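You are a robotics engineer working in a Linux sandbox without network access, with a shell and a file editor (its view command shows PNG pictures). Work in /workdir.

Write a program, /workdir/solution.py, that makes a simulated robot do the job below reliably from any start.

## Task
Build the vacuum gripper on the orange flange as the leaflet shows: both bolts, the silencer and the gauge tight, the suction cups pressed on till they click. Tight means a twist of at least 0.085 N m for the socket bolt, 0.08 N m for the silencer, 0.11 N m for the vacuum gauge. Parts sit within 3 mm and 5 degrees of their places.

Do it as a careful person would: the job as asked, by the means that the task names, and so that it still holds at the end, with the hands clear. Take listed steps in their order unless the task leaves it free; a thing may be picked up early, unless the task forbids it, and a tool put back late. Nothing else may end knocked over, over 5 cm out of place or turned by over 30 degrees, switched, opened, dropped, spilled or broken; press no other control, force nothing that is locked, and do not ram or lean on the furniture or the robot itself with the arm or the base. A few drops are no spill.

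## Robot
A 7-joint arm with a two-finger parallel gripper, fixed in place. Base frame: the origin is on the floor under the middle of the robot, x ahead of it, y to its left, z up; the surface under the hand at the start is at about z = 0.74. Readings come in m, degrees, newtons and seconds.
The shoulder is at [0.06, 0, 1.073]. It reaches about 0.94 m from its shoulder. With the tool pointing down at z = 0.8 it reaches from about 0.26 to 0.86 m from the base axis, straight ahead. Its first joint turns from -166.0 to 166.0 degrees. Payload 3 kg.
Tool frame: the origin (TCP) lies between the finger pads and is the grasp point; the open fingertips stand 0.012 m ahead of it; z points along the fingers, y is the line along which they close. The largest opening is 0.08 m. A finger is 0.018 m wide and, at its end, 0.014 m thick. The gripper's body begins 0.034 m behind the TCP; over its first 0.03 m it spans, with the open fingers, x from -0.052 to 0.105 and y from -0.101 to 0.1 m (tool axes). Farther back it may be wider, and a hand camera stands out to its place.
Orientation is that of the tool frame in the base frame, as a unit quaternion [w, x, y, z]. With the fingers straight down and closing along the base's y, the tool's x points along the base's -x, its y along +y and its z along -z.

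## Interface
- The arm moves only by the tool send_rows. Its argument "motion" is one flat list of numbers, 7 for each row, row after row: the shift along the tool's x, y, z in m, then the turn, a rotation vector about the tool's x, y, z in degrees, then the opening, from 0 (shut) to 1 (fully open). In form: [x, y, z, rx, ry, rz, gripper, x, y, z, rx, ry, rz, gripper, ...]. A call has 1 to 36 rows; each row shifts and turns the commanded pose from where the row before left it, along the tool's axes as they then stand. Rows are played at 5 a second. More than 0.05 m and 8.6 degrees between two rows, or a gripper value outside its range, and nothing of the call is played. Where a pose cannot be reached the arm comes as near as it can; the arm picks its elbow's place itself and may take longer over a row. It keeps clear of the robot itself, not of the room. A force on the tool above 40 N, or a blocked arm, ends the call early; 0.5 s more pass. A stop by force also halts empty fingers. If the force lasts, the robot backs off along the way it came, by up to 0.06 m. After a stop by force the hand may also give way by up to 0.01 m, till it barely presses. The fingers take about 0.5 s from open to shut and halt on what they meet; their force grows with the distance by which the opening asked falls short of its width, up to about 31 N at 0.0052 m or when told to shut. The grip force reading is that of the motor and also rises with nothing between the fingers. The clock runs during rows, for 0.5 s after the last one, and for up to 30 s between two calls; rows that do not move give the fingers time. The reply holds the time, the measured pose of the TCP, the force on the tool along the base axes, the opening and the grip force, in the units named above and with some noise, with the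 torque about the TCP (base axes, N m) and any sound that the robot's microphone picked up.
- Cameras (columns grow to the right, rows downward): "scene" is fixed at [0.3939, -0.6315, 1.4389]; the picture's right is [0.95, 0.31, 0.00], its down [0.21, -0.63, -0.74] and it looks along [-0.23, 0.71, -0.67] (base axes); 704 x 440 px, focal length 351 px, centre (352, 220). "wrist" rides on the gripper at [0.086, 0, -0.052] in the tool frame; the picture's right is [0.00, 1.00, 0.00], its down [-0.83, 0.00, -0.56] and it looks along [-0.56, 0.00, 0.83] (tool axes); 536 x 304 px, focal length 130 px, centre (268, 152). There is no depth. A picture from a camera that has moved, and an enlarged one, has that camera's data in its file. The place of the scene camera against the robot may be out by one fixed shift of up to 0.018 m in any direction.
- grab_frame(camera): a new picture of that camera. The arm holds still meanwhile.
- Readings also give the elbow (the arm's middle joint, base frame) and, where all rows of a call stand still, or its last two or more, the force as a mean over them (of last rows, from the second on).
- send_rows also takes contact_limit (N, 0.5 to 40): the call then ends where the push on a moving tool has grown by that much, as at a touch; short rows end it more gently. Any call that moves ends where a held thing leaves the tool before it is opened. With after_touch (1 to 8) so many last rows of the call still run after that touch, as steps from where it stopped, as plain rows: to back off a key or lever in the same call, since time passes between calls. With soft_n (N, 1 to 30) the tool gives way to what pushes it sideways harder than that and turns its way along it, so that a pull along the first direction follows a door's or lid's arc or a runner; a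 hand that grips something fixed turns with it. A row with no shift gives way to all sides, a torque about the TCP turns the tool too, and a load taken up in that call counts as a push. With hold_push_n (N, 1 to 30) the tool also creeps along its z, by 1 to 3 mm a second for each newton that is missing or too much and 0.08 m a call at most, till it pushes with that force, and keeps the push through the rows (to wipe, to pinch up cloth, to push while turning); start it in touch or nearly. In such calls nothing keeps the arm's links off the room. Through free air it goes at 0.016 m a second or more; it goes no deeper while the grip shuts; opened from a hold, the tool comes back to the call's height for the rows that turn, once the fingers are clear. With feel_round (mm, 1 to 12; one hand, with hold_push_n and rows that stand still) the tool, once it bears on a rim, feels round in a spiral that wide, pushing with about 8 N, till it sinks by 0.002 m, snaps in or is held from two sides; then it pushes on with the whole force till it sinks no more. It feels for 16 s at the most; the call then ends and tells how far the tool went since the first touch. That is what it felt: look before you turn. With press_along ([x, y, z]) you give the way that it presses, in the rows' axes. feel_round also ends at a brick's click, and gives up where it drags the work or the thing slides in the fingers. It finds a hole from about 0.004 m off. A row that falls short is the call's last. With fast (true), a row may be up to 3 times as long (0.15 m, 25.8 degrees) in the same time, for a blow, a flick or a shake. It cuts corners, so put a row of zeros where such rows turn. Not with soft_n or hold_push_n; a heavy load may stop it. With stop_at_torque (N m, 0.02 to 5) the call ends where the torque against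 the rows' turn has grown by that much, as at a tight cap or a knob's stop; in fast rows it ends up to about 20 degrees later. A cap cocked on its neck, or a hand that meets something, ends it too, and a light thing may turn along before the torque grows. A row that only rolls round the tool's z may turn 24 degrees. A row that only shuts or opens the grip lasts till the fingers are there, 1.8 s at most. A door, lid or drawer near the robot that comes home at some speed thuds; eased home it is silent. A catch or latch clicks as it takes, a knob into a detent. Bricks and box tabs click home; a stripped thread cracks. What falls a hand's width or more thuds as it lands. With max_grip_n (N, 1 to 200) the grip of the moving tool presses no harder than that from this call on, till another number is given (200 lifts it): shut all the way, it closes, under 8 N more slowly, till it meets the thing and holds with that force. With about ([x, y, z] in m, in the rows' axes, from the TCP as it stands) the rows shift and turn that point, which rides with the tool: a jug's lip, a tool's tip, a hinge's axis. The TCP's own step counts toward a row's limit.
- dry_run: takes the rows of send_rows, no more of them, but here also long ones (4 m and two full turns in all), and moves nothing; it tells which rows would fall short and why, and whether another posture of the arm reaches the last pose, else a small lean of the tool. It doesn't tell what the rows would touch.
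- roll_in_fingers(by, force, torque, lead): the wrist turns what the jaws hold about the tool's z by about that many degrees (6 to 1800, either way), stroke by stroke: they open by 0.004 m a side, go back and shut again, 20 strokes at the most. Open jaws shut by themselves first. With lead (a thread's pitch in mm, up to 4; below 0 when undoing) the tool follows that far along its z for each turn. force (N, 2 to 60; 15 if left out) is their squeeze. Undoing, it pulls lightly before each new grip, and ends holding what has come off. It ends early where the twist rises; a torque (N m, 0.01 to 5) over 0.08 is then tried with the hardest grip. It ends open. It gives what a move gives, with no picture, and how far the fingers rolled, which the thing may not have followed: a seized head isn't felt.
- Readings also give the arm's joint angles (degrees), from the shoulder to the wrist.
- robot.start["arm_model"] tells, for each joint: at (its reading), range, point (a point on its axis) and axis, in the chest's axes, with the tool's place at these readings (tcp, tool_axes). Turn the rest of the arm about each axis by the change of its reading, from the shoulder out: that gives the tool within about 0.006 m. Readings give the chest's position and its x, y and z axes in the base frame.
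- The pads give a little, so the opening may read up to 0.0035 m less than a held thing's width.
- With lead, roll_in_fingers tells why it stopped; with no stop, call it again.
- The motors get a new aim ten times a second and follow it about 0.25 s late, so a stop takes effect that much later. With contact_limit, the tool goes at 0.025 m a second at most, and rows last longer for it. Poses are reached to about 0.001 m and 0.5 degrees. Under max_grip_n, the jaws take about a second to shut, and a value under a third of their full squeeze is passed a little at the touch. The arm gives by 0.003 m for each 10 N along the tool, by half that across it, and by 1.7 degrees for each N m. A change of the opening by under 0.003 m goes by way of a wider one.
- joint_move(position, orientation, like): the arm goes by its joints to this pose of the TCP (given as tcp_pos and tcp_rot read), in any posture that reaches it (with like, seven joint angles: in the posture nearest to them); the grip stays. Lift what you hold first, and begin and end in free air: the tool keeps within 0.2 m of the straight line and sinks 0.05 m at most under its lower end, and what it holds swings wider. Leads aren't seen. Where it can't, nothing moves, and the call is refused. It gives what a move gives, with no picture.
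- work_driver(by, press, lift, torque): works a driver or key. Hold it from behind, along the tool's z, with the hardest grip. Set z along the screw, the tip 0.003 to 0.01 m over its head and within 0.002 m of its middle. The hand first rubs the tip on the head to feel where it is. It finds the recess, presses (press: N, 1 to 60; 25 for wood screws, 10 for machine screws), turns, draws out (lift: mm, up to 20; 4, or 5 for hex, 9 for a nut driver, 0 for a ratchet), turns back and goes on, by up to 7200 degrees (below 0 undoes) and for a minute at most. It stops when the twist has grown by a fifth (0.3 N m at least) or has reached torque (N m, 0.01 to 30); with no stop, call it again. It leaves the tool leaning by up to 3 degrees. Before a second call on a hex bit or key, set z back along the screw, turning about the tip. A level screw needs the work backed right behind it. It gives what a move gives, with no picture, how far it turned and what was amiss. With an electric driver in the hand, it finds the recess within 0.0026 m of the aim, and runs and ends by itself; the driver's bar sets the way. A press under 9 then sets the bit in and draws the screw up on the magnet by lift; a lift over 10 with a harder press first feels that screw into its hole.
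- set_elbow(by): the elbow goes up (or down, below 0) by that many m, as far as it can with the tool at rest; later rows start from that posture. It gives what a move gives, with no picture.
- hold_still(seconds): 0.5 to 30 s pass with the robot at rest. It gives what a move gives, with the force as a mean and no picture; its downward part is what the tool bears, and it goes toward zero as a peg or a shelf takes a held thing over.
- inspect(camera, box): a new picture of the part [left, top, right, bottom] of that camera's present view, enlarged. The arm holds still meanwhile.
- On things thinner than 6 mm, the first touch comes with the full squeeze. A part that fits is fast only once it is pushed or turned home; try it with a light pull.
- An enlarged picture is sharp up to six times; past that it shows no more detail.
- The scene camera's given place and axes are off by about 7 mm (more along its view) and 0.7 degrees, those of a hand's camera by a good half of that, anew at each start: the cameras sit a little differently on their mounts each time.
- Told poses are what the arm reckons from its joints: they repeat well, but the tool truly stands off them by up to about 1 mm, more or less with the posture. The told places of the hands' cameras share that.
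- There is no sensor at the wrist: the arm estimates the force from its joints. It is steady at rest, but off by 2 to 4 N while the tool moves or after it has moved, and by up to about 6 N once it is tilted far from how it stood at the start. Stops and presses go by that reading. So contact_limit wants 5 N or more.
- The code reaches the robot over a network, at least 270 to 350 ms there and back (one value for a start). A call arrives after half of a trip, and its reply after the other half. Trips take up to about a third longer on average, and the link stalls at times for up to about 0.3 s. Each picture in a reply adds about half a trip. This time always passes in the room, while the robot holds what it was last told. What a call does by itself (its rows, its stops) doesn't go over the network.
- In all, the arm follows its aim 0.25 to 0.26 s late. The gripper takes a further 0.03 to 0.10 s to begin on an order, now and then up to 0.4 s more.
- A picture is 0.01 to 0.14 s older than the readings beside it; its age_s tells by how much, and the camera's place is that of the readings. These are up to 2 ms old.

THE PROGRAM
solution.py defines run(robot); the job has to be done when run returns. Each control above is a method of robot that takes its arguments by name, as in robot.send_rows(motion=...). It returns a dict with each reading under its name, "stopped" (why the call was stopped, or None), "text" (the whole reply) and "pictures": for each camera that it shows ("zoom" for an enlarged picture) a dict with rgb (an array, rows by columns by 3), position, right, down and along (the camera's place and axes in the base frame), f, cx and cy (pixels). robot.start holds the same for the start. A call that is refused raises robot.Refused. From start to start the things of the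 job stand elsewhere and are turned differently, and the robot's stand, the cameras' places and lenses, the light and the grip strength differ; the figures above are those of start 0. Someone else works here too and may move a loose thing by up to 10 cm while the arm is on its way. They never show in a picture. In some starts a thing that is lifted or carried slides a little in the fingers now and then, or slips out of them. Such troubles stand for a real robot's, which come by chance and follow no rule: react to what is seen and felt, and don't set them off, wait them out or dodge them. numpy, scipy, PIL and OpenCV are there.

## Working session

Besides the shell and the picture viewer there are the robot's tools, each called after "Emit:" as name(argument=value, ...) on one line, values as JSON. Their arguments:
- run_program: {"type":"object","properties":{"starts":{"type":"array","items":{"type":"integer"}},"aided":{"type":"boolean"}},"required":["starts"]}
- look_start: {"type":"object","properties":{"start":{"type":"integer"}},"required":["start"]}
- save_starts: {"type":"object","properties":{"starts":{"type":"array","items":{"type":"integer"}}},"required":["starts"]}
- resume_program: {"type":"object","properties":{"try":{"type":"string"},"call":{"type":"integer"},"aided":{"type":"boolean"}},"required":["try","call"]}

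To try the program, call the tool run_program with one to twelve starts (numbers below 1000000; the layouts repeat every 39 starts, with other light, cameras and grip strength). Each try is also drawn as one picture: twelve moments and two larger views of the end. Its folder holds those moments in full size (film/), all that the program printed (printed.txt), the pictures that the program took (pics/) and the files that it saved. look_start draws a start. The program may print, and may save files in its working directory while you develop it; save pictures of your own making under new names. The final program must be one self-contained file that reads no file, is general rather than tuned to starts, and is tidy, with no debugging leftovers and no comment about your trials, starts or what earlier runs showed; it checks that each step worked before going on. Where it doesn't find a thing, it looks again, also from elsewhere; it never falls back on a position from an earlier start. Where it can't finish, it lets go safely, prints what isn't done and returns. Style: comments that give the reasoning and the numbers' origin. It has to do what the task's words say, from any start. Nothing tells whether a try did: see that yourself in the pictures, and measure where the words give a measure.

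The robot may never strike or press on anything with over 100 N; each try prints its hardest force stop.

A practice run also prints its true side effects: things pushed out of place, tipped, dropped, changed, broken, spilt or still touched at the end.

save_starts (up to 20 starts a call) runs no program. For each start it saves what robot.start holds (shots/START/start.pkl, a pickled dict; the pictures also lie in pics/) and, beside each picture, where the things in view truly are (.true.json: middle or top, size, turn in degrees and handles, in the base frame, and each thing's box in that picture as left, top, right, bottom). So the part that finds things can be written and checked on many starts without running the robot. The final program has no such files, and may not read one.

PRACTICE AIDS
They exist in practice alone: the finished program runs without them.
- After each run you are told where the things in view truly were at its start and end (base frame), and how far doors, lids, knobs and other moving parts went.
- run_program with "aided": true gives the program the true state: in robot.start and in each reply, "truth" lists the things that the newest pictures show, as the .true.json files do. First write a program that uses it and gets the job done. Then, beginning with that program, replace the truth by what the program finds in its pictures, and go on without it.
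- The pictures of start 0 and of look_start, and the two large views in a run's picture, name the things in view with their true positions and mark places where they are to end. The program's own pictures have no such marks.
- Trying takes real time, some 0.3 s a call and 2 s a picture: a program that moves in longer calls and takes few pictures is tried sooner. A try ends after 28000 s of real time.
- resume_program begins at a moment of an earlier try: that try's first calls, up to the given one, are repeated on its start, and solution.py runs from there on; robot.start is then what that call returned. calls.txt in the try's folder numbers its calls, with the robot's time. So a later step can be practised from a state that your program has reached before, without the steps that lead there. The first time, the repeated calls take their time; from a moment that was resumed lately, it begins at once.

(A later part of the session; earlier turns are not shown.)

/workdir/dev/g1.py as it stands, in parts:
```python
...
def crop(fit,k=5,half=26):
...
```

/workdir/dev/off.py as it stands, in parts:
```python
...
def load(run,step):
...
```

Emit:
run_program(starts=[214,215,216,217,218,219,220,221,222,223,224,225])

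```text
start 214: the program ran to its end; ended at 1178 s after 517 calls; force stops 0; side effects: none; picture: runs/064_start214/film.png
truly, at the start (base frame, m): adapter disc middle [0.562, 0.228, 0.747], turned 62.0 degrees; gripper plate middle [0.388, 0.564, 0.764], turned 157.0 degrees; ejector cartridge middle [0.496, 0.321, 0.758], turned 14.0 degrees; socket bolt middle [0.505, 0.633, 0.756], turned 88.0 degrees; socket bolt middle [0.813, 0.224, 0.756], turned 143.0 degrees; silencer middle [0.658, 0.128, 0.753], turned -99.0 degrees; vacuum gauge middle [0.761, 0.371, 0.753], turned 148.0 degrees; suction cup middle [0.671, 0.417, 0.753], turned 61.0 degrees; suction cup middle [0.633, 0.477, 0.753], turned -116.0 degrees; suction cup middle [0.692, 0.051, 0.753], turned 44.0 degrees; suction cup middle [0.434, 0.325, 0.753], turned 75.0 degrees
truly, at the end (base frame, m): gripper plate middle [0.58, 0.389, 0.827], turned -45.0 degrees; socket bolt middle [0.566, 0.402, 0.801], turned -69.0 degrees; socket bolt middle [0.593, 0.376, 0.801], turned -58.0 degrees; silencer middle [0.58, 0.389, 0.837], turned -71.0 degrees; vacuum gauge middle [0.612, 0.357, 0.85], turned -159.0 degrees; suction cup middle [0.649, 0.359, 0.857], turned -117.0 degrees; suction cup middle [0.61, 0.32, 0.857], turned 89.0 degrees; suction cup middle [0.511, 0.419, 0.857], turned 89.0 degrees; suction cup middle [0.55, 0.459, 0.857], turned 81.0 degrees; gauge stand middle [0.544, 0.53, 0.745], turned -45.0 degrees; leaflet middle [0.715, 0.648, 0.873], turned -40.0 degrees; hex key middle [0.772, 0.256, 0.793], turned -38.0 degrees; drilled block middle [0.734, 0.288, 0.751], turned -40.0 degrees; peg board middle [0.682, 0.209, 0.747], turned -45.0 degrees
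The gripper is built.

start 215: the program ran to its end; ended at 1236 s after 563 calls; force stops 0; side effects: none; picture: runs/064_start215/film.png
truly, at the start (base frame, m): adapter disc middle [0.388, 0.414, 0.747], turned 177.0 degrees; gripper plate middle [0.267, 0.703, 0.764], turned 81.0 degrees; ejector cartridge middle [0.341, 0.574, 0.758], turned -138.0 degrees; silencer middle [0.704, 0.43, 0.753], turned 128.0 degrees; vacuum gauge middle [0.492, 0.661, 0.753], turned -154.0 degrees; suction cup middle [0.505, 0.234, 0.753], turned 13.0 degrees; suction cup middle [0.749, 0.313, 0.753], turned 101.0 degrees; suction cup middle [0.461, 0.295, 0.753], turned 78.0 degrees; suction cup middle [0.633, 0.208, 0.753], turned 114.0 degrees; peg board middle [0.54, 0.327, 0.747], turned -35.0 degrees
truly, at the end (base frame, m): gripper plate middle [0.438, 0.53, 0.827], turned -45.0 degrees; socket bolt middle [0.425, 0.544, 0.801], turned -93.0 degrees; socket bolt middle [0.452, 0.517, 0.801], turned 120.0 degrees; silencer middle [0.438, 0.53, 0.837], turned 175.0 degrees; vacuum gauge middle [0.47, 0.498, 0.85], turned -126.0 degrees; suction cup middle [0.508, 0.501, 0.857], turned 81.0 degrees; suction cup middle [0.408, 0.599, 0.857], turned 141.0 degrees; suction cup middle [0.369, 0.56, 0.857], turned -42.0 degrees; suction cup middle [0.468, 0.461, 0.857], turned 149.0 degrees; gauge stand middle [0.403, 0.672, 0.745], turned -45.0 degrees; drilled block middle [0.587, 0.439, 0.751], turned -45.0 degrees; leaflet middle [0.686, 0.697, 0.873], turned -38.0 degrees; peg board middle [0.54, 0.327, 0.747], turned -35.0 degrees
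The gripper is built.

start 216: the program ran to its end; ended at 1089 s after 514 calls; force stops 0; side effects: none; picture: runs/064_start216/film.png
truly, at the start (base frame, m): adapter disc middle [0.566, 0.121, 0.747], turned -128.0 degrees; gripper plate middle [0.731, 0.291, 0.764], turned -64.0 degrees; ejector cartridge middle [0.849, 0.09, 0.758], turned 29.0 degrees; silencer middle [0.592, -0.007, 0.753], turned 116.0 degrees; vacuum gauge middle [0.551, 0.294, 0.753], turned 113.0 degrees; suction cup middle [0.666, 0.143, 0.753], turned -43.0 degrees; suction cup middle [0.563, -0.175, 0.753], turned -125.0 degrees; suction cup middle [0.514, -0.011, 0.753], turned 94.0 degrees; suction cup middle [0.557, -0.261, 0.753], turned -6.0 degrees; peg board middle [0.63, -0.185, 0.747], turned -90.0 degrees; hex key middle [0.747, -0.228, 0.793], turned -85.0 degrees; drilled block middle [0.743, -0.178, 0.751], turned -85.0 degrees
truly, at the end (base frame, m): gripper plate middle [0.685, 0.015, 0.827], turned -90.0 degrees; socket bolt middle [0.685, -0.004, 0.801], turned 48.0 degrees; socket bolt middle [0.685, 0.034, 0.801], turned 161.0 degrees; silencer middle [0.685, 0.015, 0.837], turned 142.0 degrees; vacuum gauge middle [0.685, -0.03, 0.85], turned 117.0 degrees; suction cup middle [0.713, 0.085, 0.857], turned -137.0 degrees; suction cup middle [0.713, -0.055, 0.857], turned -151.0 degrees; suction cup middle [0.657, -0.055, 0.857], turned 96.0 degrees; suction cup middle [0.657, 0.085, 0.857], turned 37.0 degrees; gauge stand middle [0.76, 0.14, 0.745], turned -90.0 degrees; drilled block middle [0.742, -0.178, 0.751], turned -86.0 degrees; peg board middle [0.63, -0.185, 0.747], turned -90.0 degrees; hex key middle [0.746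, -0.23, 0.793], turned -85.0 degrees; leaflet middle [0.992, 0.051, 0.873], turned -89.0 degrees
The gripper is built.

start 217: the program ran to its end; ended at 1212 s after 530 calls; force stops 0; side effects: none; picture: runs/064_start217/film.png
truly, at the start (base frame, m): adapter disc middle [0.37, 0.617, 0.747], turned 41.0 degrees; gripper plate middle [0.327, 0.809, 0.764], turned -6.0 degrees; ejector cartridge middle [0.584, 0.622, 0.758], turned -89.0 degrees; socket bolt middle [0.485, 0.316, 0.756], turned -14.0 degrees; silencer middle [0.364, 0.497, 0.753], turned 119.0 degrees; vacuum gauge middle [0.43, 0.442, 0.753], turned -1.0 degrees; suction cup middle [0.498, 0.588, 0.761], turned 50.0 degrees; suction cup middle [0.622, 0.249, 0.753], turned 162.0 degrees; suction cup middle [0.536, 0.684, 0.753], turned 61.0 degrees; suction cup middle [0.479, 0.413, 0.753], turned 136.0 degrees
truly, at the end (base frame, m): gripper plate middle [0.509, 0.531, 0.827], turned -45.0 degrees; socket bolt middle [0.522, 0.517, 0.801], turned 180.0 degrees; socket bolt middle [0.496, 0.544, 0.801], turned -157.0 degrees; silencer middle [0.509, 0.531, 0.837], turned 135.0 degrees; vacuum gauge middle [0.541, 0.498, 0.85], turned 48.0 degrees; suction cup middle [0.44, 0.561, 0.857], turned 6.0 degrees; suction cup middle [0.538, 0.461, 0.857], turned -171.0 degrees; suction cup middle [0.48, 0.6, 0.857], turned -113.0 degrees; suction cup middle [0.578, 0.5, 0.857], turned 92.0 degrees; gauge stand middle [0.474, 0.672, 0.745], turned -45.0 degrees; hex key middle [0.686, 0.476, 0.793], turned -45.0 degrees; drilled block middle [0.651, 0.51, 0.751], turned -45.0 degrees; peg board middle [0.612, 0.35, 0.747], turned -45.0 degrees; leaflet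 middle [0.754, 0.685, 0.873], turned -50.0 degrees
The gripper is built.

start 218: the program ran to its end; ended at 1172 s after 519 calls; force stops 0; side effects: none; picture: runs/064_start218/film.png
truly, at the start (base frame, m): adapter disc middle [0.328, 0.422, 0.747], turned 28.0 degrees; gripper plate middle [0.344, 0.614, 0.764], turned -121.0 degrees; ejector cartridge middle [0.462, 0.551, 0.758], turned -67.0 degrees; socket bolt middle [0.462, 0.342, 0.756], turned -6.0 degrees; silencer middle [0.636, 0.153, 0.753], turned -82.0 degrees; vacuum gauge middle [0.481, 0.307, 0.753], turned -132.0 degrees; suction cup middle [0.824, 0.196, 0.753], turned 18.0 degrees; suction cup middle [0.607, 0.519, 0.753], turned -108.0 degrees; suction cup middle [0.665, 0.456, 0.753], turned -55.0 degrees; suction cup middle [0.528, 0.273, 0.753], turned 79.0 degrees; gauge stand middle [0.474, 0.601, 0.745], turned -45.0 degrees
truly, at the end (base frame, m): gripper plate middle [0.509, 0.46, 0.827], turned -44.0 degrees; socket bolt middle [0.522, 0.446, 0.801], turned -14.0 degrees; socket bolt middle [0.496, 0.473, 0.801], turned 32.0 degrees; silencer middle [0.509, 0.46, 0.837], turned -46.0 degrees; vacuum gauge middle [0.541, 0.428, 0.85], turned -84.0 degrees; suction cup middle [0.439, 0.489, 0.857], turned 61.0 degrees; suction cup middle [0.479, 0.529, 0.857], turned 153.0 degrees; suction cup middle [0.579, 0.431, 0.857], turned -82.0 degrees; suction cup middle [0.54, 0.391, 0.857], turned 94.0 degrees; gauge stand middle [0.474, 0.601, 0.745], turned -45.0 degrees; peg board middle [0.612, 0.279, 0.747], turned -45.0 degrees; drilled block middle [0.672, 0.335, 0.751], turned -63.0 degrees; leaflet middle [0.668, 0.746, 0.873], turned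 -42.0 degrees
The gripper is built.

start 219: the program ran to its end; ended at 1167 s after 523 calls; force stops 0; side effects: none; picture: runs/064_start219/film.png
truly, at the start (base frame, m): adapter disc middle [0.388, 0.314, 0.747], turned -176.0 degrees; gripper plate middle [0.396, 0.477, 0.764], turned -43.0 degrees; ejector cartridge middle [0.653, 0.312, 0.758], turned -173.0 degrees; silencer middle [0.298, 0.423, 0.753], turned -138.0 degrees; vacuum gauge middle [0.57, 0.526, 0.753], turned 130.0 degrees; suction cup middle [0.563, 0.123, 0.753], turned -8.0 degrees; suction cup middle [0.477, 0.251, 0.753], turned -34.0 degrees; suction cup middle [0.498, 0.342, 0.761], turned -50.0 degrees; suction cup middle [0.513, 0.203, 0.753], turned -40.0 degrees; gauge stand middle [0.474, 0.53, 0.745], turned -45.0 degrees
truly, at the end (base frame, m): gripper plate middle [0.509, 0.389, 0.827], turned -46.0 degrees; socket bolt middle [0.496, 0.402, 0.801], turned -81.0 degrees; socket bolt middle [0.523, 0.375, 0.801], turned 85.0 degrees; silencer middle [0.509, 0.389, 0.837], turned -154.0 degrees; vacuum gauge middle [0.541, 0.357, 0.85], turned 154.0 degrees; suction cup middle [0.44, 0.42, 0.857], turned 33.0 degrees; suction cup middle [0.578, 0.359, 0.857], turned -65.0 degrees; suction cup middle [0.48, 0.459, 0.857], turned -106.0 degrees; suction cup middle [0.538, 0.319, 0.857], turned -24.0 degrees; gauge stand middle [0.474, 0.53, 0.745], turned -45.0 degrees; leaflet middle [0.69, 0.636, 0.873], turned -38.0 degrees; peg board middle [0.612, 0.209, 0.747], turned -45.0 degrees; hex key middle [0.762, 0.284, 0.793], turned -42.0 degrees; drilled block middle [0.728, 0.315, 0.751], turned -43.0 degrees
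The gripper is built.

start 220: the program ran to its end; ended at 1481 s after 671 calls; force stops 0; side effects: none; picture: runs/064_start220/film.png
truly, at the start (base frame, m): adapter disc middle [0.066, 0.626, 0.747], turned -172.0 degrees; gripper plate middle [0.11, 0.469, 0.764], turned 179.0 degrees; ejector cartridge middle [0.369, 0.662, 0.758], turned 145.0 degrees; socket bolt middle [0.252, 0.57, 0.756], turned -54.0 degrees; silencer middle [0.645, 0.57, 0.753], turned 53.0 degrees; vacuum gauge middle [0.415, 0.645, 0.753], turned 136.0 degrees; suction cup middle [0.311, 0.652, 0.753], turned 125.0 degrees; suction cup middle [0.454, 0.388, 0.753], turned -129.0 degrees; suction cup middle [0.292, 0.381, 0.753], turned 136.0 degrees; suction cup middle [0.71, 0.387, 0.753], turned -108.0 degrees; hex key middle [0.576, 0.559, 0.793], turned 7.0 degrees; peg board middle [0.535, 0.48, 0.747], turned 0.0 degrees; drilled block middle [0.526, 0.553, 0.751], turned 7.0 degrees; gauge stand middle [0.21, 0.61, 0.745], turned 0.0 degrees
truly, at the end (base frame, m): gripper plate middle [0.335, 0.535, 0.827], turned 0.0 degrees; socket bolt middle [0.316, 0.535, 0.801], turned -102.0 degrees; socket bolt middle [0.354, 0.535, 0.801], turned -24.0 degrees; silencer middle [0.335, 0.535, 0.837], turned -176.0 degrees; vacuum gauge middle [0.38, 0.534, 0.85], turned -169.0 degrees; suction cup middle [0.405, 0.562, 0.857], turned -29.0 degrees; suction cup middle [0.405, 0.506, 0.857], turned -114.0 degrees; suction cup middle [0.265, 0.563, 0.857], turned 151.0 degrees; suction cup middle [0.265, 0.507, 0.857], turned -74.0 degrees; gauge stand middle [0.21, 0.61, 0.745], turned 0.0 degrees; hex key middle [0.576, 0.559, 0.793], turned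 8.0 degrees; drilled block middle [0.526, 0.553, 0.751], turned 7.0 degrees; leaflet middle [0.279, 0.834, 0.873], turned -5.0 degrees; peg board middle [0.535, 0.48, 0.747], turned 0.0 degrees
putting in bolt 2: the socket bolt has been moved
The gripper is built.

start 221: the program ran to its end; ended at 1126 s after 511 calls; force stops 0; side effects: none; picture: runs/064_start221/film.png
truly, at the start (base frame, m): adapter disc middle [0.43, 0.408, 0.747], turned -153.0 degrees; gripper plate middle [0.364, 0.602, 0.764], turned -118.0 degrees; silencer middle [0.663, 0.528, 0.753], turned -172.0 degrees; vacuum gauge middle [0.473, 0.485, 0.753], turned -157.0 degrees; suction cup middle [0.772, 0.262, 0.753], turned -124.0 degrees; suction cup middle [0.673, 0.149, 0.753], turned 169.0 degrees; suction cup middle [0.5, 0.353, 0.753], turned 45.0 degrees; suction cup middle [0.561, 0.286, 0.753], turned 128.0 degrees
truly, at the end (base frame, m): gripper plate middle [0.545, 0.495, 0.827], turned -45.0 degrees; socket bolt middle [0.558, 0.482, 0.801], turned 162.0 degrees; socket bolt middle [0.531, 0.508, 0.801], turned -17.0 degrees; silencer middle [0.545, 0.495, 0.837], turned 41.0 degrees; vacuum gauge middle [0.577, 0.463, 0.85], turned -12.0 degrees; suction cup middle [0.515, 0.564, 0.857], turned -99.0 degrees; suction cup middle [0.475, 0.524, 0.857], turned -160.0 degrees; suction cup middle [0.614, 0.466, 0.857], turned 6.0 degrees; suction cup middle [0.575, 0.426, 0.857], turned 143.0 degrees; gauge stand middle [0.509, 0.636, 0.745], turned -45.0 degrees; hex key middle [0.684, 0.375, 0.793], turned -54.0 degrees; drilled block middle [0.655, 0.415, 0.751], turned -55.0 degrees; peg board middle [0.647, 0.315, 0.747], turned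 -45.0 degrees; leaflet middle [0.758, 0.723, 0.873], turned -27.0 degrees
The gripper is built.

start 222: the program ran to its end; ended at 1271 s after 601 calls; force stops 0; side effects: none; picture: runs/064_start222/film.png
truly, at the start (base frame, m): adapter disc middle [0.261, 0.599, 0.747], turned 27.0 degrees; gripper plate middle [0.3, 0.766, 0.764], turned 85.0 degrees; ejector cartridge middle [0.364, 0.455, 0.758], turned -71.0 degrees; silencer middle [0.378, 0.534, 0.753], turned 10.0 degrees; vacuum gauge middle [0.415, 0.595, 0.753], turned -64.0 degrees; suction cup middle [0.43, 0.491, 0.753], turned -49.0 degrees; suction cup middle [0.586, 0.592, 0.753], turned -156.0 degrees; suction cup middle [0.472, 0.398, 0.753], turned 10.0 degrees; suction cup middle [0.593, 0.275, 0.753], turned 156.0 degrees
truly, at the end (base frame, m): gripper plate middle [0.509, 0.53, 0.827], turned -45.0 degrees; silencer middle [0.509, 0.53, 0.837], turned -55.0 degrees; vacuum gauge middle [0.541, 0.498, 0.85], turned -103.0 degrees; suction cup middle [0.479, 0.6, 0.857], turned 133.0 degrees; suction cup middle [0.578, 0.5, 0.857], turned 10.0 degrees; suction cup middle [0.538, 0.461, 0.857], turned 15.0 degrees; suction cup middle [0.44, 0.56, 0.857], turned -172.0 degrees; leaflet middle [0.766, 0.686, 0.873], turned -39.0 degrees; gauge stand middle [0.474, 0.672, 0.745], turned -45.0 degrees; hex key middle [0.765, 0.419, 0.793], turned -25.0 degrees; drilled block middle [0.718, 0.438, 0.751], turned -23.0 degrees; peg board middle [0.612, 0.35, 0.747], turned -45.0 degrees
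The gripper is built.

start 223: the program ran to its end; ended at 1792 s after 633 calls; force stops 0; side effects: none; picture: runs/064_start223/film.png
truly, at the start (base frame, m): adapter disc middle [0.611, 0.561, 0.747], turned 169.0 degrees; gripper plate middle [0.361, 0.699, 0.764], turned -133.0 degrees; ejector cartridge middle [0.493, 0.582, 0.758], turned -1.0 degrees; socket bolt middle [0.489, 0.719, 0.756], turned 33.0 degrees; silencer middle [0.378, 0.494, 0.753], turned 127.0 degrees; vacuum gauge middle [0.688, 0.509, 0.753], turned 96.0 degrees; suction cup middle [0.551, 0.43, 0.761], turned -87.0 degrees; suction cup middle [0.514, 0.372, 0.753], turned -8.0 degrees; suction cup middle [0.433, 0.393, 0.753], turned -50.0 degrees; suction cup middle [0.824, 0.277, 0.753], turned 20.0 degrees; peg board middle [0.647, 0.315, 0.747], turned -45.0 degrees; hex key middle [0.769, 0.326, 0.793], turned -35.0 degrees; drilled block middle [0.728, 0.355, 0.751], turned -35.0 degrees
truly, at the end (base frame, m): gripper plate middle [0.545, 0.495, 0.827], turned -45.0 degrees; socket bolt middle [0.558, 0.482, 0.801], turned -108.0 degrees; silencer middle [0.545, 0.495, 0.837], turned 140.0 degrees; vacuum gauge middle [0.576, 0.463, 0.85], turned -13.0 degrees; suction cup middle [0.475, 0.525, 0.857], turned -119.0 degrees; suction cup middle [0.614, 0.466, 0.857], turned -47.0 degrees; suction cup middle [0.574, 0.426, 0.857], turned -52.0 degrees; suction cup middle [0.515, 0.565, 0.857], turned -160.0 degrees; gauge stand middle [0.509, 0.636, 0.745], turned -45.0 degrees; leaflet middle [0.654, 0.749, 0.873], turned -45.0 degrees; peg board middle [0.647, 0.315, 0.747], turned -45.0 degrees; drilled block middle [0.728, 0.354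, 0.751], turned -36.0 degrees
putting in bolt 1: the socket bolt has swung in the fingers
The gripper is built.

start 224: the program ran to its end; ended at 1288 s after 617 calls; force stops 0; side effects: none; picture: runs/064_start224/film.png
truly, at the start (base frame, m): adapter disc middle [0.488, 0.333, 0.747], turned -130.0 degrees; gripper plate middle [0.378, 0.484, 0.764], turned 78.0 degrees; ejector cartridge middle [0.644, 0.163, 0.758], turned -121.0 degrees; socket bolt middle [0.676, 0.468, 0.756], turned 30.0 degrees; silencer middle [0.714, 0.314, 0.753], turned -14.0 degrees; vacuum gauge middle [0.708, 0.416, 0.753], turned 56.0 degrees; suction cup middle [0.517, 0.538, 0.753], turned 134.0 degrees; suction cup middle [0.635, 0.453, 0.753], turned -123.0 degrees; suction cup middle [0.765, 0.217, 0.753], turned -163.0 degrees; suction cup middle [0.564, 0.195, 0.753], turned 70.0 degrees
truly, at the end (base frame, m): gripper plate middle [0.615, 0.353, 0.827], turned -45.0 degrees; silencer middle [0.615, 0.353, 0.837], turned 66.0 degrees; vacuum gauge middle [0.647, 0.322, 0.85], turned -26.0 degrees; suction cup middle [0.585, 0.422, 0.857], turned 129.0 degrees; suction cup middle [0.685, 0.324, 0.857], turned -141.0 degrees; suction cup middle [0.546, 0.382, 0.857], turned -173.0 degrees; suction cup middle [0.645, 0.284, 0.857], turned 79.0 degrees; leaflet middle [0.88, 0.506, 0.873], turned -45.0 degrees; gauge stand middle [0.58, 0.495, 0.745], turned -45.0 degrees; hex key middle [0.869, 0.236, 0.793], turned -39.0 degrees; drilled block middle [0.827, 0.266, 0.751], turned -38.0 degrees; peg board middle [0.718, 0.173, 0.747], turned -45.0 degrees
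The gripper is built.

start 225: the program ran to its end; ended at 1332 s after 608 calls; force stops 1, the hardest at 40 N; side effects: none; picture: runs/064_start225/film.png
truly, at the start (base frame, m): adapter disc middle [0.343, 0.508, 0.747], turned -86.0 degrees; gripper plate middle [0.238, 0.652, 0.764], turned -33.0 degrees; ejector cartridge middle [0.551, 0.59, 0.758], turned -117.0 degrees; silencer middle [0.587, 0.2, 0.753], turned -12.0 degrees; vacuum gauge middle [0.393, 0.458, 0.753], turned -138.0 degrees; suction cup middle [0.679, 0.344, 0.753], turned 131.0 degrees; suction cup middle [0.644, 0.5, 0.753], turned 5.0 degrees; suction cup middle [0.477, 0.505, 0.761], turned -147.0 degrees; suction cup middle [0.723, 0.496, 0.753], turned -124.0 degrees; hex key middle [0.643, 0.398, 0.793], turned -34.0 degrees; peg board middle [0.541, 0.35, 0.747], turned -45.0 degrees; drilled block middle [0.602, 0.425, 0.751], turned -34.0 degrees; gauge stand middle [0.403, 0.672, 0.745], turned -45.0 degrees
truly, at the end (base frame, m): gripper plate middle [0.438, 0.53, 0.827], turned -46.0 degrees; socket bolt middle [0.425, 0.544, 0.801], turned 28.0 degrees; socket bolt middle [0.452, 0.517, 0.801], turned -91.0 degrees; silencer middle [0.438, 0.53, 0.837], turned 25.0 degrees; vacuum gauge middle [0.47, 0.498, 0.85], turned -71.0 degrees; suction cup middle [0.369, 0.561, 0.857], turned 96.0 degrees; suction cup middle [0.507, 0.5, 0.857], turned 89.0 degrees; suction cup middle [0.467, 0.461, 0.857], turned 156.0 degrees; suction cup middle [0.409, 0.6, 0.857], turned 79.0 degrees; gauge stand middle [0.403, 0.672, 0.745], turned -45.0 degrees; hex key middle [0.642, 0.395, 0.793], turned -34.0 degrees; drilled block middle [0.601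, 0.424, 0.751], turned -34.0 degrees; peg board middle [0.541, 0.35, 0.747], turned -45.0 degrees; leaflet middle [0.607, 0.78, 0.873], turned -55.0 degrees
the ejector cartridge: the arm did not get where it was sent (stopped in row 10: the held thing left the tool; the commanded pose is now the measured one)
The gripper is built.
```

```bash
cd /workdir; ls runs/064_start225 runs/064_start225/film; for s in 214 215 216 217 218 219 220 221 222 223 224 225; do echo "$s drivers $(grep -c work_driver runs/064_start$s/calls.txt) rolls $(grep -c roll_in runs/064_start$s/calls.txt) pics $(ls runs/064_start$s/pics/*.png | wc -l)"; done; cat dev/sheet.py; grep -n -E "work_driver|hold_still|roll_in" runs/064_start223/calls.txt | cut -d: -f2 | tr '\n' ';'
```

```text
runs/064_start225:
calls.txt
film
film.png
pics
printed.txt
solution.py

runs/064_start225/film:
00_0s.png
01_42s.png
02_74s.png
03_121s.png
04_156s.png
05_218s.png
06_269s.png
07_558s.png
08_694s.png
09_996s.png
10_1174s.png
11_1332s.png
214 drivers 7 rolls 4 pics 195
215 drivers 8 rolls 5 pics 218
216 drivers 7 rolls 4 pics 213
217 drivers 8 rolls 4 pics 202
218 drivers 8 rolls 4 pics 208
219 drivers 7 rolls 3 pics 200
220 drivers 8 rolls 3 pics 251
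221 drivers 7 rolls 4 pics 194
222 drivers 6 rolls 4 pics 254
223 drivers 17 rolls 4 pics 230
224 drivers 8 rolls 4 pics 236
225 drivers 8 rolls 4 pics 249
import sys,glob,json,numpy as np
from PIL import Image, ImageDraw
run,lo,hi=sys.argv[1],int(sys.argv[2]),int(sys.argv[3]); zmax=float(sys.argv[4]) if len(sys.argv)>4 else 1.03
d=f'/workdir/runs/{run}/pics'; num=lambda f:int(f.split('/')[-1].split('_')[0])
sel=[(f,json.load(open(f[:-4]+'.json'))) for f in sorted(glob.glob(d+'/*.png'),key=num) if lo<=num(f)<=hi]
sel=[(f,j) for f,j in sel if j['position'][2]<zmax]
W,H,C=320,182,5
o=Image.new('RGB',(W*C,H*((len(sel)+C-1)//C))); D=ImageDraw.Draw(o)
for k,(f,j) in enumerate(sel):
    im=Image.open(f); im.thumbnail((W,H)); o.paste(im,((k%C)*W,(k//C)*H)); D.text(((k%C)*W+3,(k//C)*H+3),f.split('/')[-1][:-4]+' '+str(np.round(np.array(j['position'])*1000).astype(int)),fill='red')
o.save('/tmp/a.png'); print(len(sel))
126 206.8 s hold_still;160 277.8 s hold_still;163 281.8 s hold_still;237 439.3 s work_driver;244 504.8 s work_driver;249 567.4 s work_driver;254 582.7 s work_driver;270 654.7 s work_driver;275 721.8 s work_driver;280 776.1 s work_driver;282 778.7 s hold_still;291 826.5 s work_driver;296 894.5 s work_driver;303 971.9 s work_driver;310 1015.8 s work_driver;317 1050.5 s work_driver;322 1080.8 s work_driver;327 1113.2 s work_driver;332 1180.9 s work_driver;337 1197.0 s work_driver;342 1213.6 s work_driver;421 1386.4 s roll_in_fingers;427 1410.1 s roll_in_fingers;490 1573.9 s roll_in_fingers;493 1582.2 s hold_still;496 1597.9 s roll_in_fingers;608 1760.0 s hold_still;
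```

View /workdir/runs/064_start225/film.png

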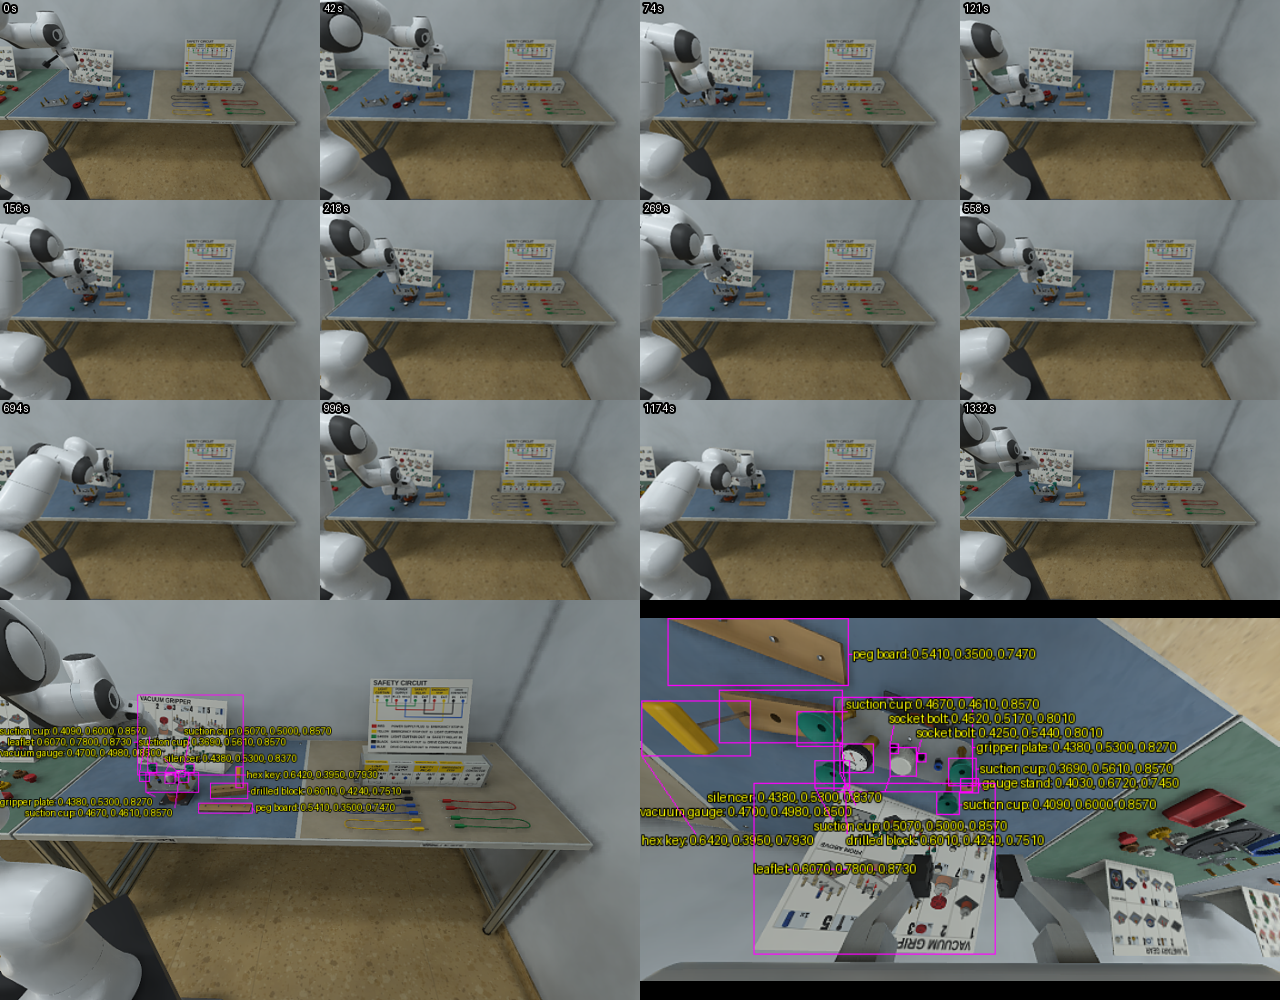

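View /workdir/runs/064_start223/film.png

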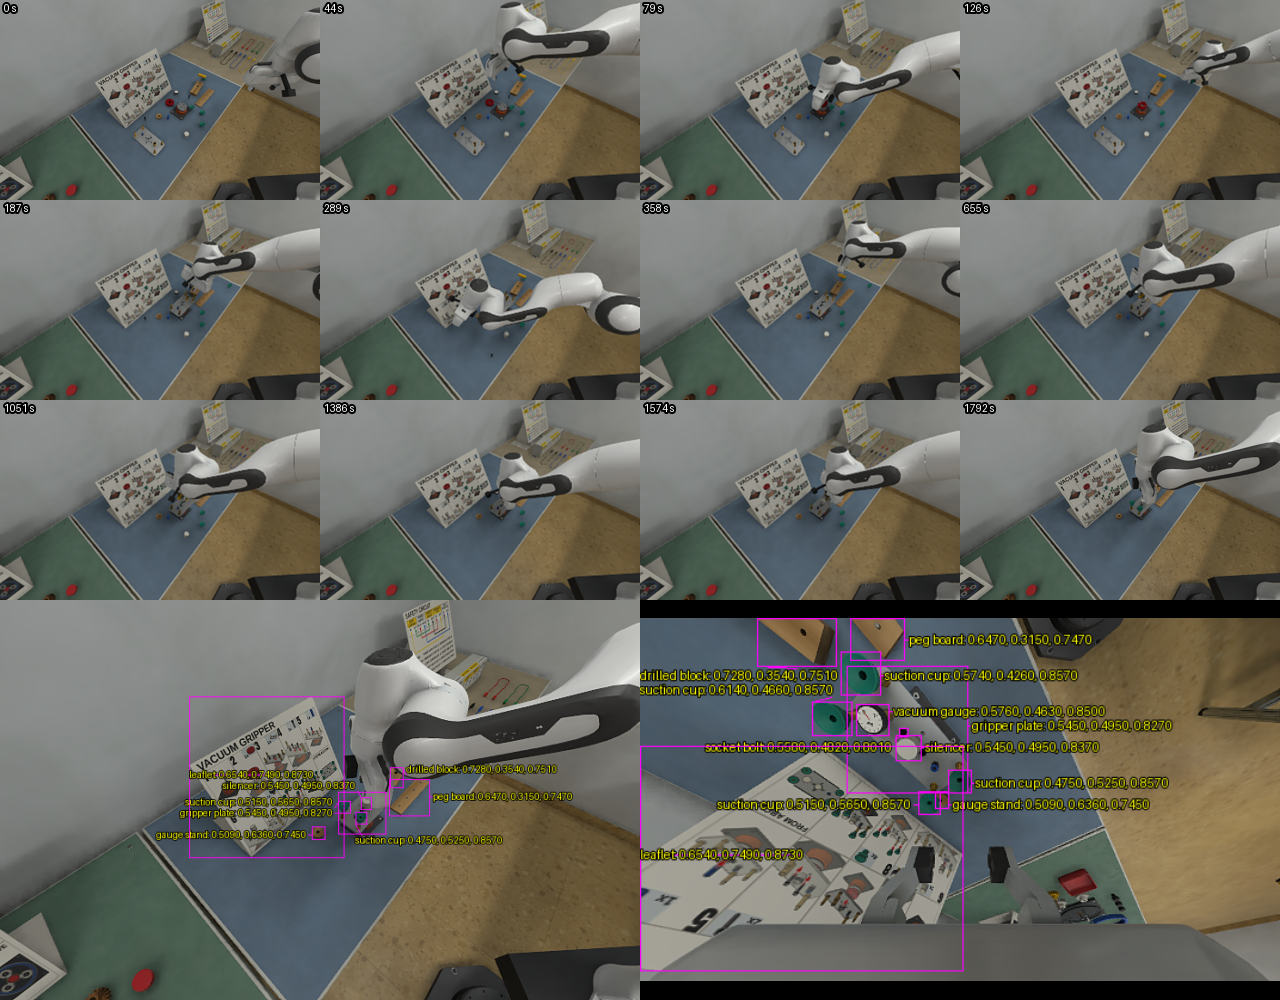

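```bash
cd /workdir; cat > /tmp/chk.py <<'E'
import glob,json,numpy as np,re
from PIL import Image, ImageDraw
# for each run: late pictures in which the bolts' places / the key's place are in view, cropped round them
P={215:((.438,.530),(.587,.439)),218:((.509,.460),(.672,.335)),222:((.509,.530),(.718,.438)),223:((.545,.495),(.728,.354)),224:((.615,.353),(.827,.266))}
num=lambda f:int(f.split('/')[-1].split('_')[0])
def proj(j,p):
    d=np.array(p)-j['position']; z=d@j['along']; return np.array([j['cx']+j['f']*(d@j['right'])/z,j['cy']+j['f']*(d@j['down'])/z]),z
o=Image.new('RGB',(5*260,5*200)); D=ImageDraw.Draw(o)
for r,(s,(pl,bl)) in enumerate(P.items()):
    d=f'runs/064_start{s}'; calls=[l.split() for l in open(d+'/calls.txt') if l[0].isdigit()]
    fs=sorted(glob.glob(d+'/pics/*.png'),key=num); js=[json.load(open(f[:-4]+'.json')) for f in fs]
    def crops(p,size,lo):
        out=[]
        for f,j in list(zip(fs,js))[lo:]:
            im=Image.open(f); c,z=proj(j,p); h=j['f']*size/z
            if z>0 and h*.5<c[0]<im.width-h*.5 and h*.4<c[1]<im.height-h*.4 and h>18: out.append((f,h,im.crop((c[0]-h*1.3,c[1]-h,c[0]+h*1.3,c[1]+h)).resize((260,200),Image.BICUBIC)))
        return out
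    a=crops((*pl,.812),.035,len(fs)-70); a=[x for x in a if x[1]>60] or a
    b=crops((bl[0]+.03,bl[1]-.03,.79),.08,len(fs)-70)
    pick=[a[len(a)//2],a[-8 if len(a)>8 else 0],a[-1]]+b[-2:]
    for k,(f,h,im) in enumerate(pick): o.paste(im,(k*260,r*200)); D.text((k*260+3,r*200+3),f'{s} {f.split("/")[-1]} of {num(fs[-1])}',fill='red')
o.save('/tmp/b.png')
E
python3 /tmp/chk.py; cat runs/064_start225/printed.txt; sed -n '/work_driver/h;${x;p}' runs/064_start225/calls.txt; grep -n hold_still runs/064_start225/calls.txt | cut -d: -f2 | tr '\n' ';'; ls runs/064_start225/pics | head -3
```

```text
the ejector cartridge: the arm did not get where it was sent (stopped in row 10: the held thing left the tool; the commanded pose is now the measured one)
The gripper is built.
232 609.7 s work_driver
259 652.8 s hold_still;000_scene.json
000_scene.png
000_wrist.json
```

View /tmp/b.png

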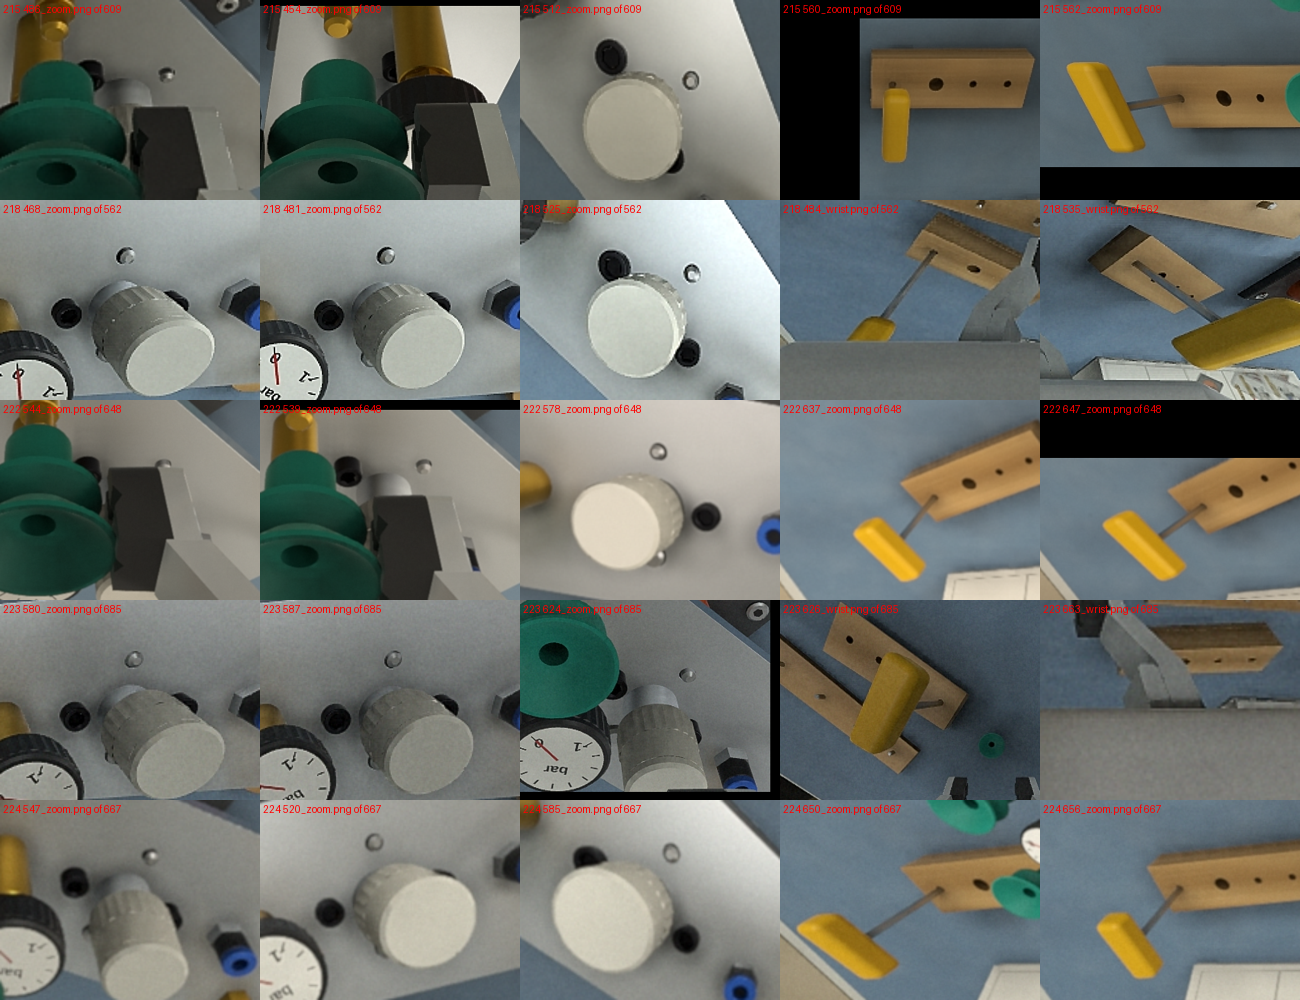

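```bash
cd /workdir; sed -n '170,275p' runs/064_start225/calls.txt | awk '{printf "%s:%s:%s  ", $1,$2,substr($4,1,6)}'; echo; head -3 runs/064_start225/calls.txt; cat runs/064_start225/pics/$(ls runs/064_start225/pics | grep json | sed -n 100p) | head -c 600; echo; python3 dev/sheet.py 064_start225 250 345 1.2; sed -n '/def close_on/,/def withdraw/p' solution.py
```

```text
170:257.7:inspec  171:258.7:inspec  172:260.6:send_r  173:261.7:send_r  174:263.0:send_r  175:264.3:send_r  176:265.6:send_r  177:266.8:send_r  178:268.0:send_r  179:269.3:send_r  180:270.6:send_r  181:271.0:inspec  182:326.1:work_d  183:327.4:send_r  184:327.8:inspec  185:329.1:send_r  186:330.4:send_r  187:331.7:send_r  188:333.0:send_r  189:386.4:work_d  190:387.7:send_r  191:388.0:inspec  192:389.5:send_r  193:390.8:send_r  194:391.9:send_r  195:393.2:send_r  196:409.1:work_d  197:410.4:send_r  198:410.7:inspec  199:412.7:send_r  200:414.0:send_r  201:424.1:work_d  202:425.4:send_r  203:426.9:send_r  204:427.2:inspec  205:431.5:send_r  206:431.9:inspec  207:432.5:inspec  208:434.4:send_r  209:434.8:inspec  210:435.4:inspec  211:437.2:send_r  212:437.6:inspec  213:497.7:work_d  214:498.9:send_r  215:499.3:inspec  216:500.6:send_r  217:501.9:send_r  218:557.9:work_d  219:559.3:send_r  220:559.7:inspec  221:561.1:send_r  222:562.3:send_r  223:563.4:send_r  224:564.6:send_r  225:584.8:work_d  226:586.1:send_r  227:586.5:inspec  228:588.0:send_r  229:589.3:send_r  230:590.4:send_r  231:591.7:send_r  232:609.7:work_d  233:611.0:send_r  234:612.5:send_r  235:618.9:send_r  236:619.2:inspec  237:620.1:inspec  238:622.2:send_r  239:622.6:inspec  240:623.1:inspec  241:624.9:send_r  242:626.2:send_r  243:627.5:send_r  244:627.8:inspec  245:631.2:send_r  246:632.7:send_r  247:634.7:send_r  248:637.9:send_r  249:638.3:grab_f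  250:638.8:inspec  251:640.6:send_r  252:641.0:inspec  253:643.2:send_r  254:643.6:inspec  255:645.3:send_r  256:647.2:send_r  257:647.6:inspec  258:651.0:send_r  259:652.8:hold_s  260:654.7:send_r  261:656.4:send_r  262:659.0:send_r  263:659.3:inspec  264:659.8:inspec  265:660.4:inspec  266:660.9:inspec  267:664.0:send_r  268:664.3:inspec  269:664.8:inspec  270:665.4:inspec  271:666.0:inspec  272:668.3:send_r  273:668.7:inspec  274:669.2:inspec  275:669.7:inspec  
1 0.2 s grab_frame
2 2.9 s send_rows
3 4.0 s send_rows
{"position": [0.4394, 0.4566, 0.9686], "right": [-0.9846, -0.1749, -0.0068], "down": [-0.1502, 0.824, 0.5464], "along": [-0.09, 0.5389, -0.8375], "f": 318.9, "cx": 253.3, "cy": 29.4, "age_s": 0.048}
36
    def close_on(self, thing, plan):
        """Grip a thing as planned; nothing is gripped if a close look calls for another plan."""
        arm, kind, guess = self.arm, thing.kind, thing.pose
        grasp, yaw, lean = plan
        standing_key = is_standing_key(thing)
        axis = 0 if standing_key else 2

        def gripped():
            # Where the thing's heading matters, the hand follows what the close-ups make of it.
            swing = azimuth(thing.pose[:, axis]) - azimuth(guess[:, axis]) if standing_key or lies(guess) else 0
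            return gripping(thing, grasp, yaw + swing, lean)

        def look_again():
            views.append(self.look_at(thing.body))
            fit = self.fit_resting(thing, thing.pose, views)
            if fit.last_support < 0.25:
                raise Trouble(f"the {kind.name} is no longer where it was seen")
            thing.pose = fit.pose

        arm.opening = grasp.opening
        self.travel(backed(gripped()[1], 60))
        self.check_bench()
        views = [self.first_look(thing)]
        # Each degree that the hand leans with the key moves the wrist by 4 mm, which may take it out of reach.
        if thing.pose[:3, 2] @ guess[:3, 2] < np.cos(np.radians(2 if standing_key else 8)):
            return
        # A second look on the way down gives the height as well.
        arm.go(backed(gripped()[1], 22), speed=80)
        look_again()
        _, tool = gripped()
        arm.home_in(tool, -tool[:3, 2], within=0.6)
        look_again()
        grip = invert(views[-1].tool) @ gripped()[0]
        grip[1, 3] -= place(grip, (*grasp.at, grasp.level))[1]  # the fingers centre it
        arm.jaws(0, 200)
        self.held, self.grip, self.first_grip, self.grasp, self.lean = thing, grip, grip, grasp, lean
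        thing.perched = False

    def pick(self, thing, plan):
        """Grip a thing, lift it and see that it has come along."""
        self.close_on(thing, plan)
        if self.held:
            self.withdraw(35)
            self.check_grip()

    def in_the_way(self, movers, step, beyond=0.0):
        """What the movers would come within 5 mm of, once they are `beyond` the first mm of a step."""
        parts = span(beyond / np.linalg.norm(step), 1, 0.1)
        swept = cKDTree(np.concatenate([thing.skin + part * step for thing in movers for part in parts]))
        return [other for other in self.others(*movers)
                if swept.query(other.skin, distance_upper_bound=5)[0].min() < 5]

    def plan_slide(self, thing, foot, step):
        """A grasp by which a thing can be slid by `step`, together with the `foot` that it stands on; or None."""
        farther = max(thing, Thing(thing.kind, shift(*step) @ thing.pose), key=self.distance)
        plan = self.plan_grasp(farther, self.others(thing, foot), ways=self.ways_to_slide(thing))
        points = self.obstacles(thing, foot)
        if plan:
            grasp, yaw, lean = plan
            tool = grasp.tool(thing.pose, yaw, lean)
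            if all(self.room(shift(*part * step) @ tool, grasp.opening, points) > 2 for part in span(0, 1, 0.25)):
                return plan
        return None

    def slide(self, thing, plan, step):
        """Slide a thing over the bench, and see where it has come to."""
        self.close_on(thing, plan)
        if self.held:
            try:
                self.arm.go(shift(*step) @ self.arm.aim, speed=20)
            finally:
                self.let_go()
            self.withdraw(50)
            self.survey()

    def withdraw(self, by):
```

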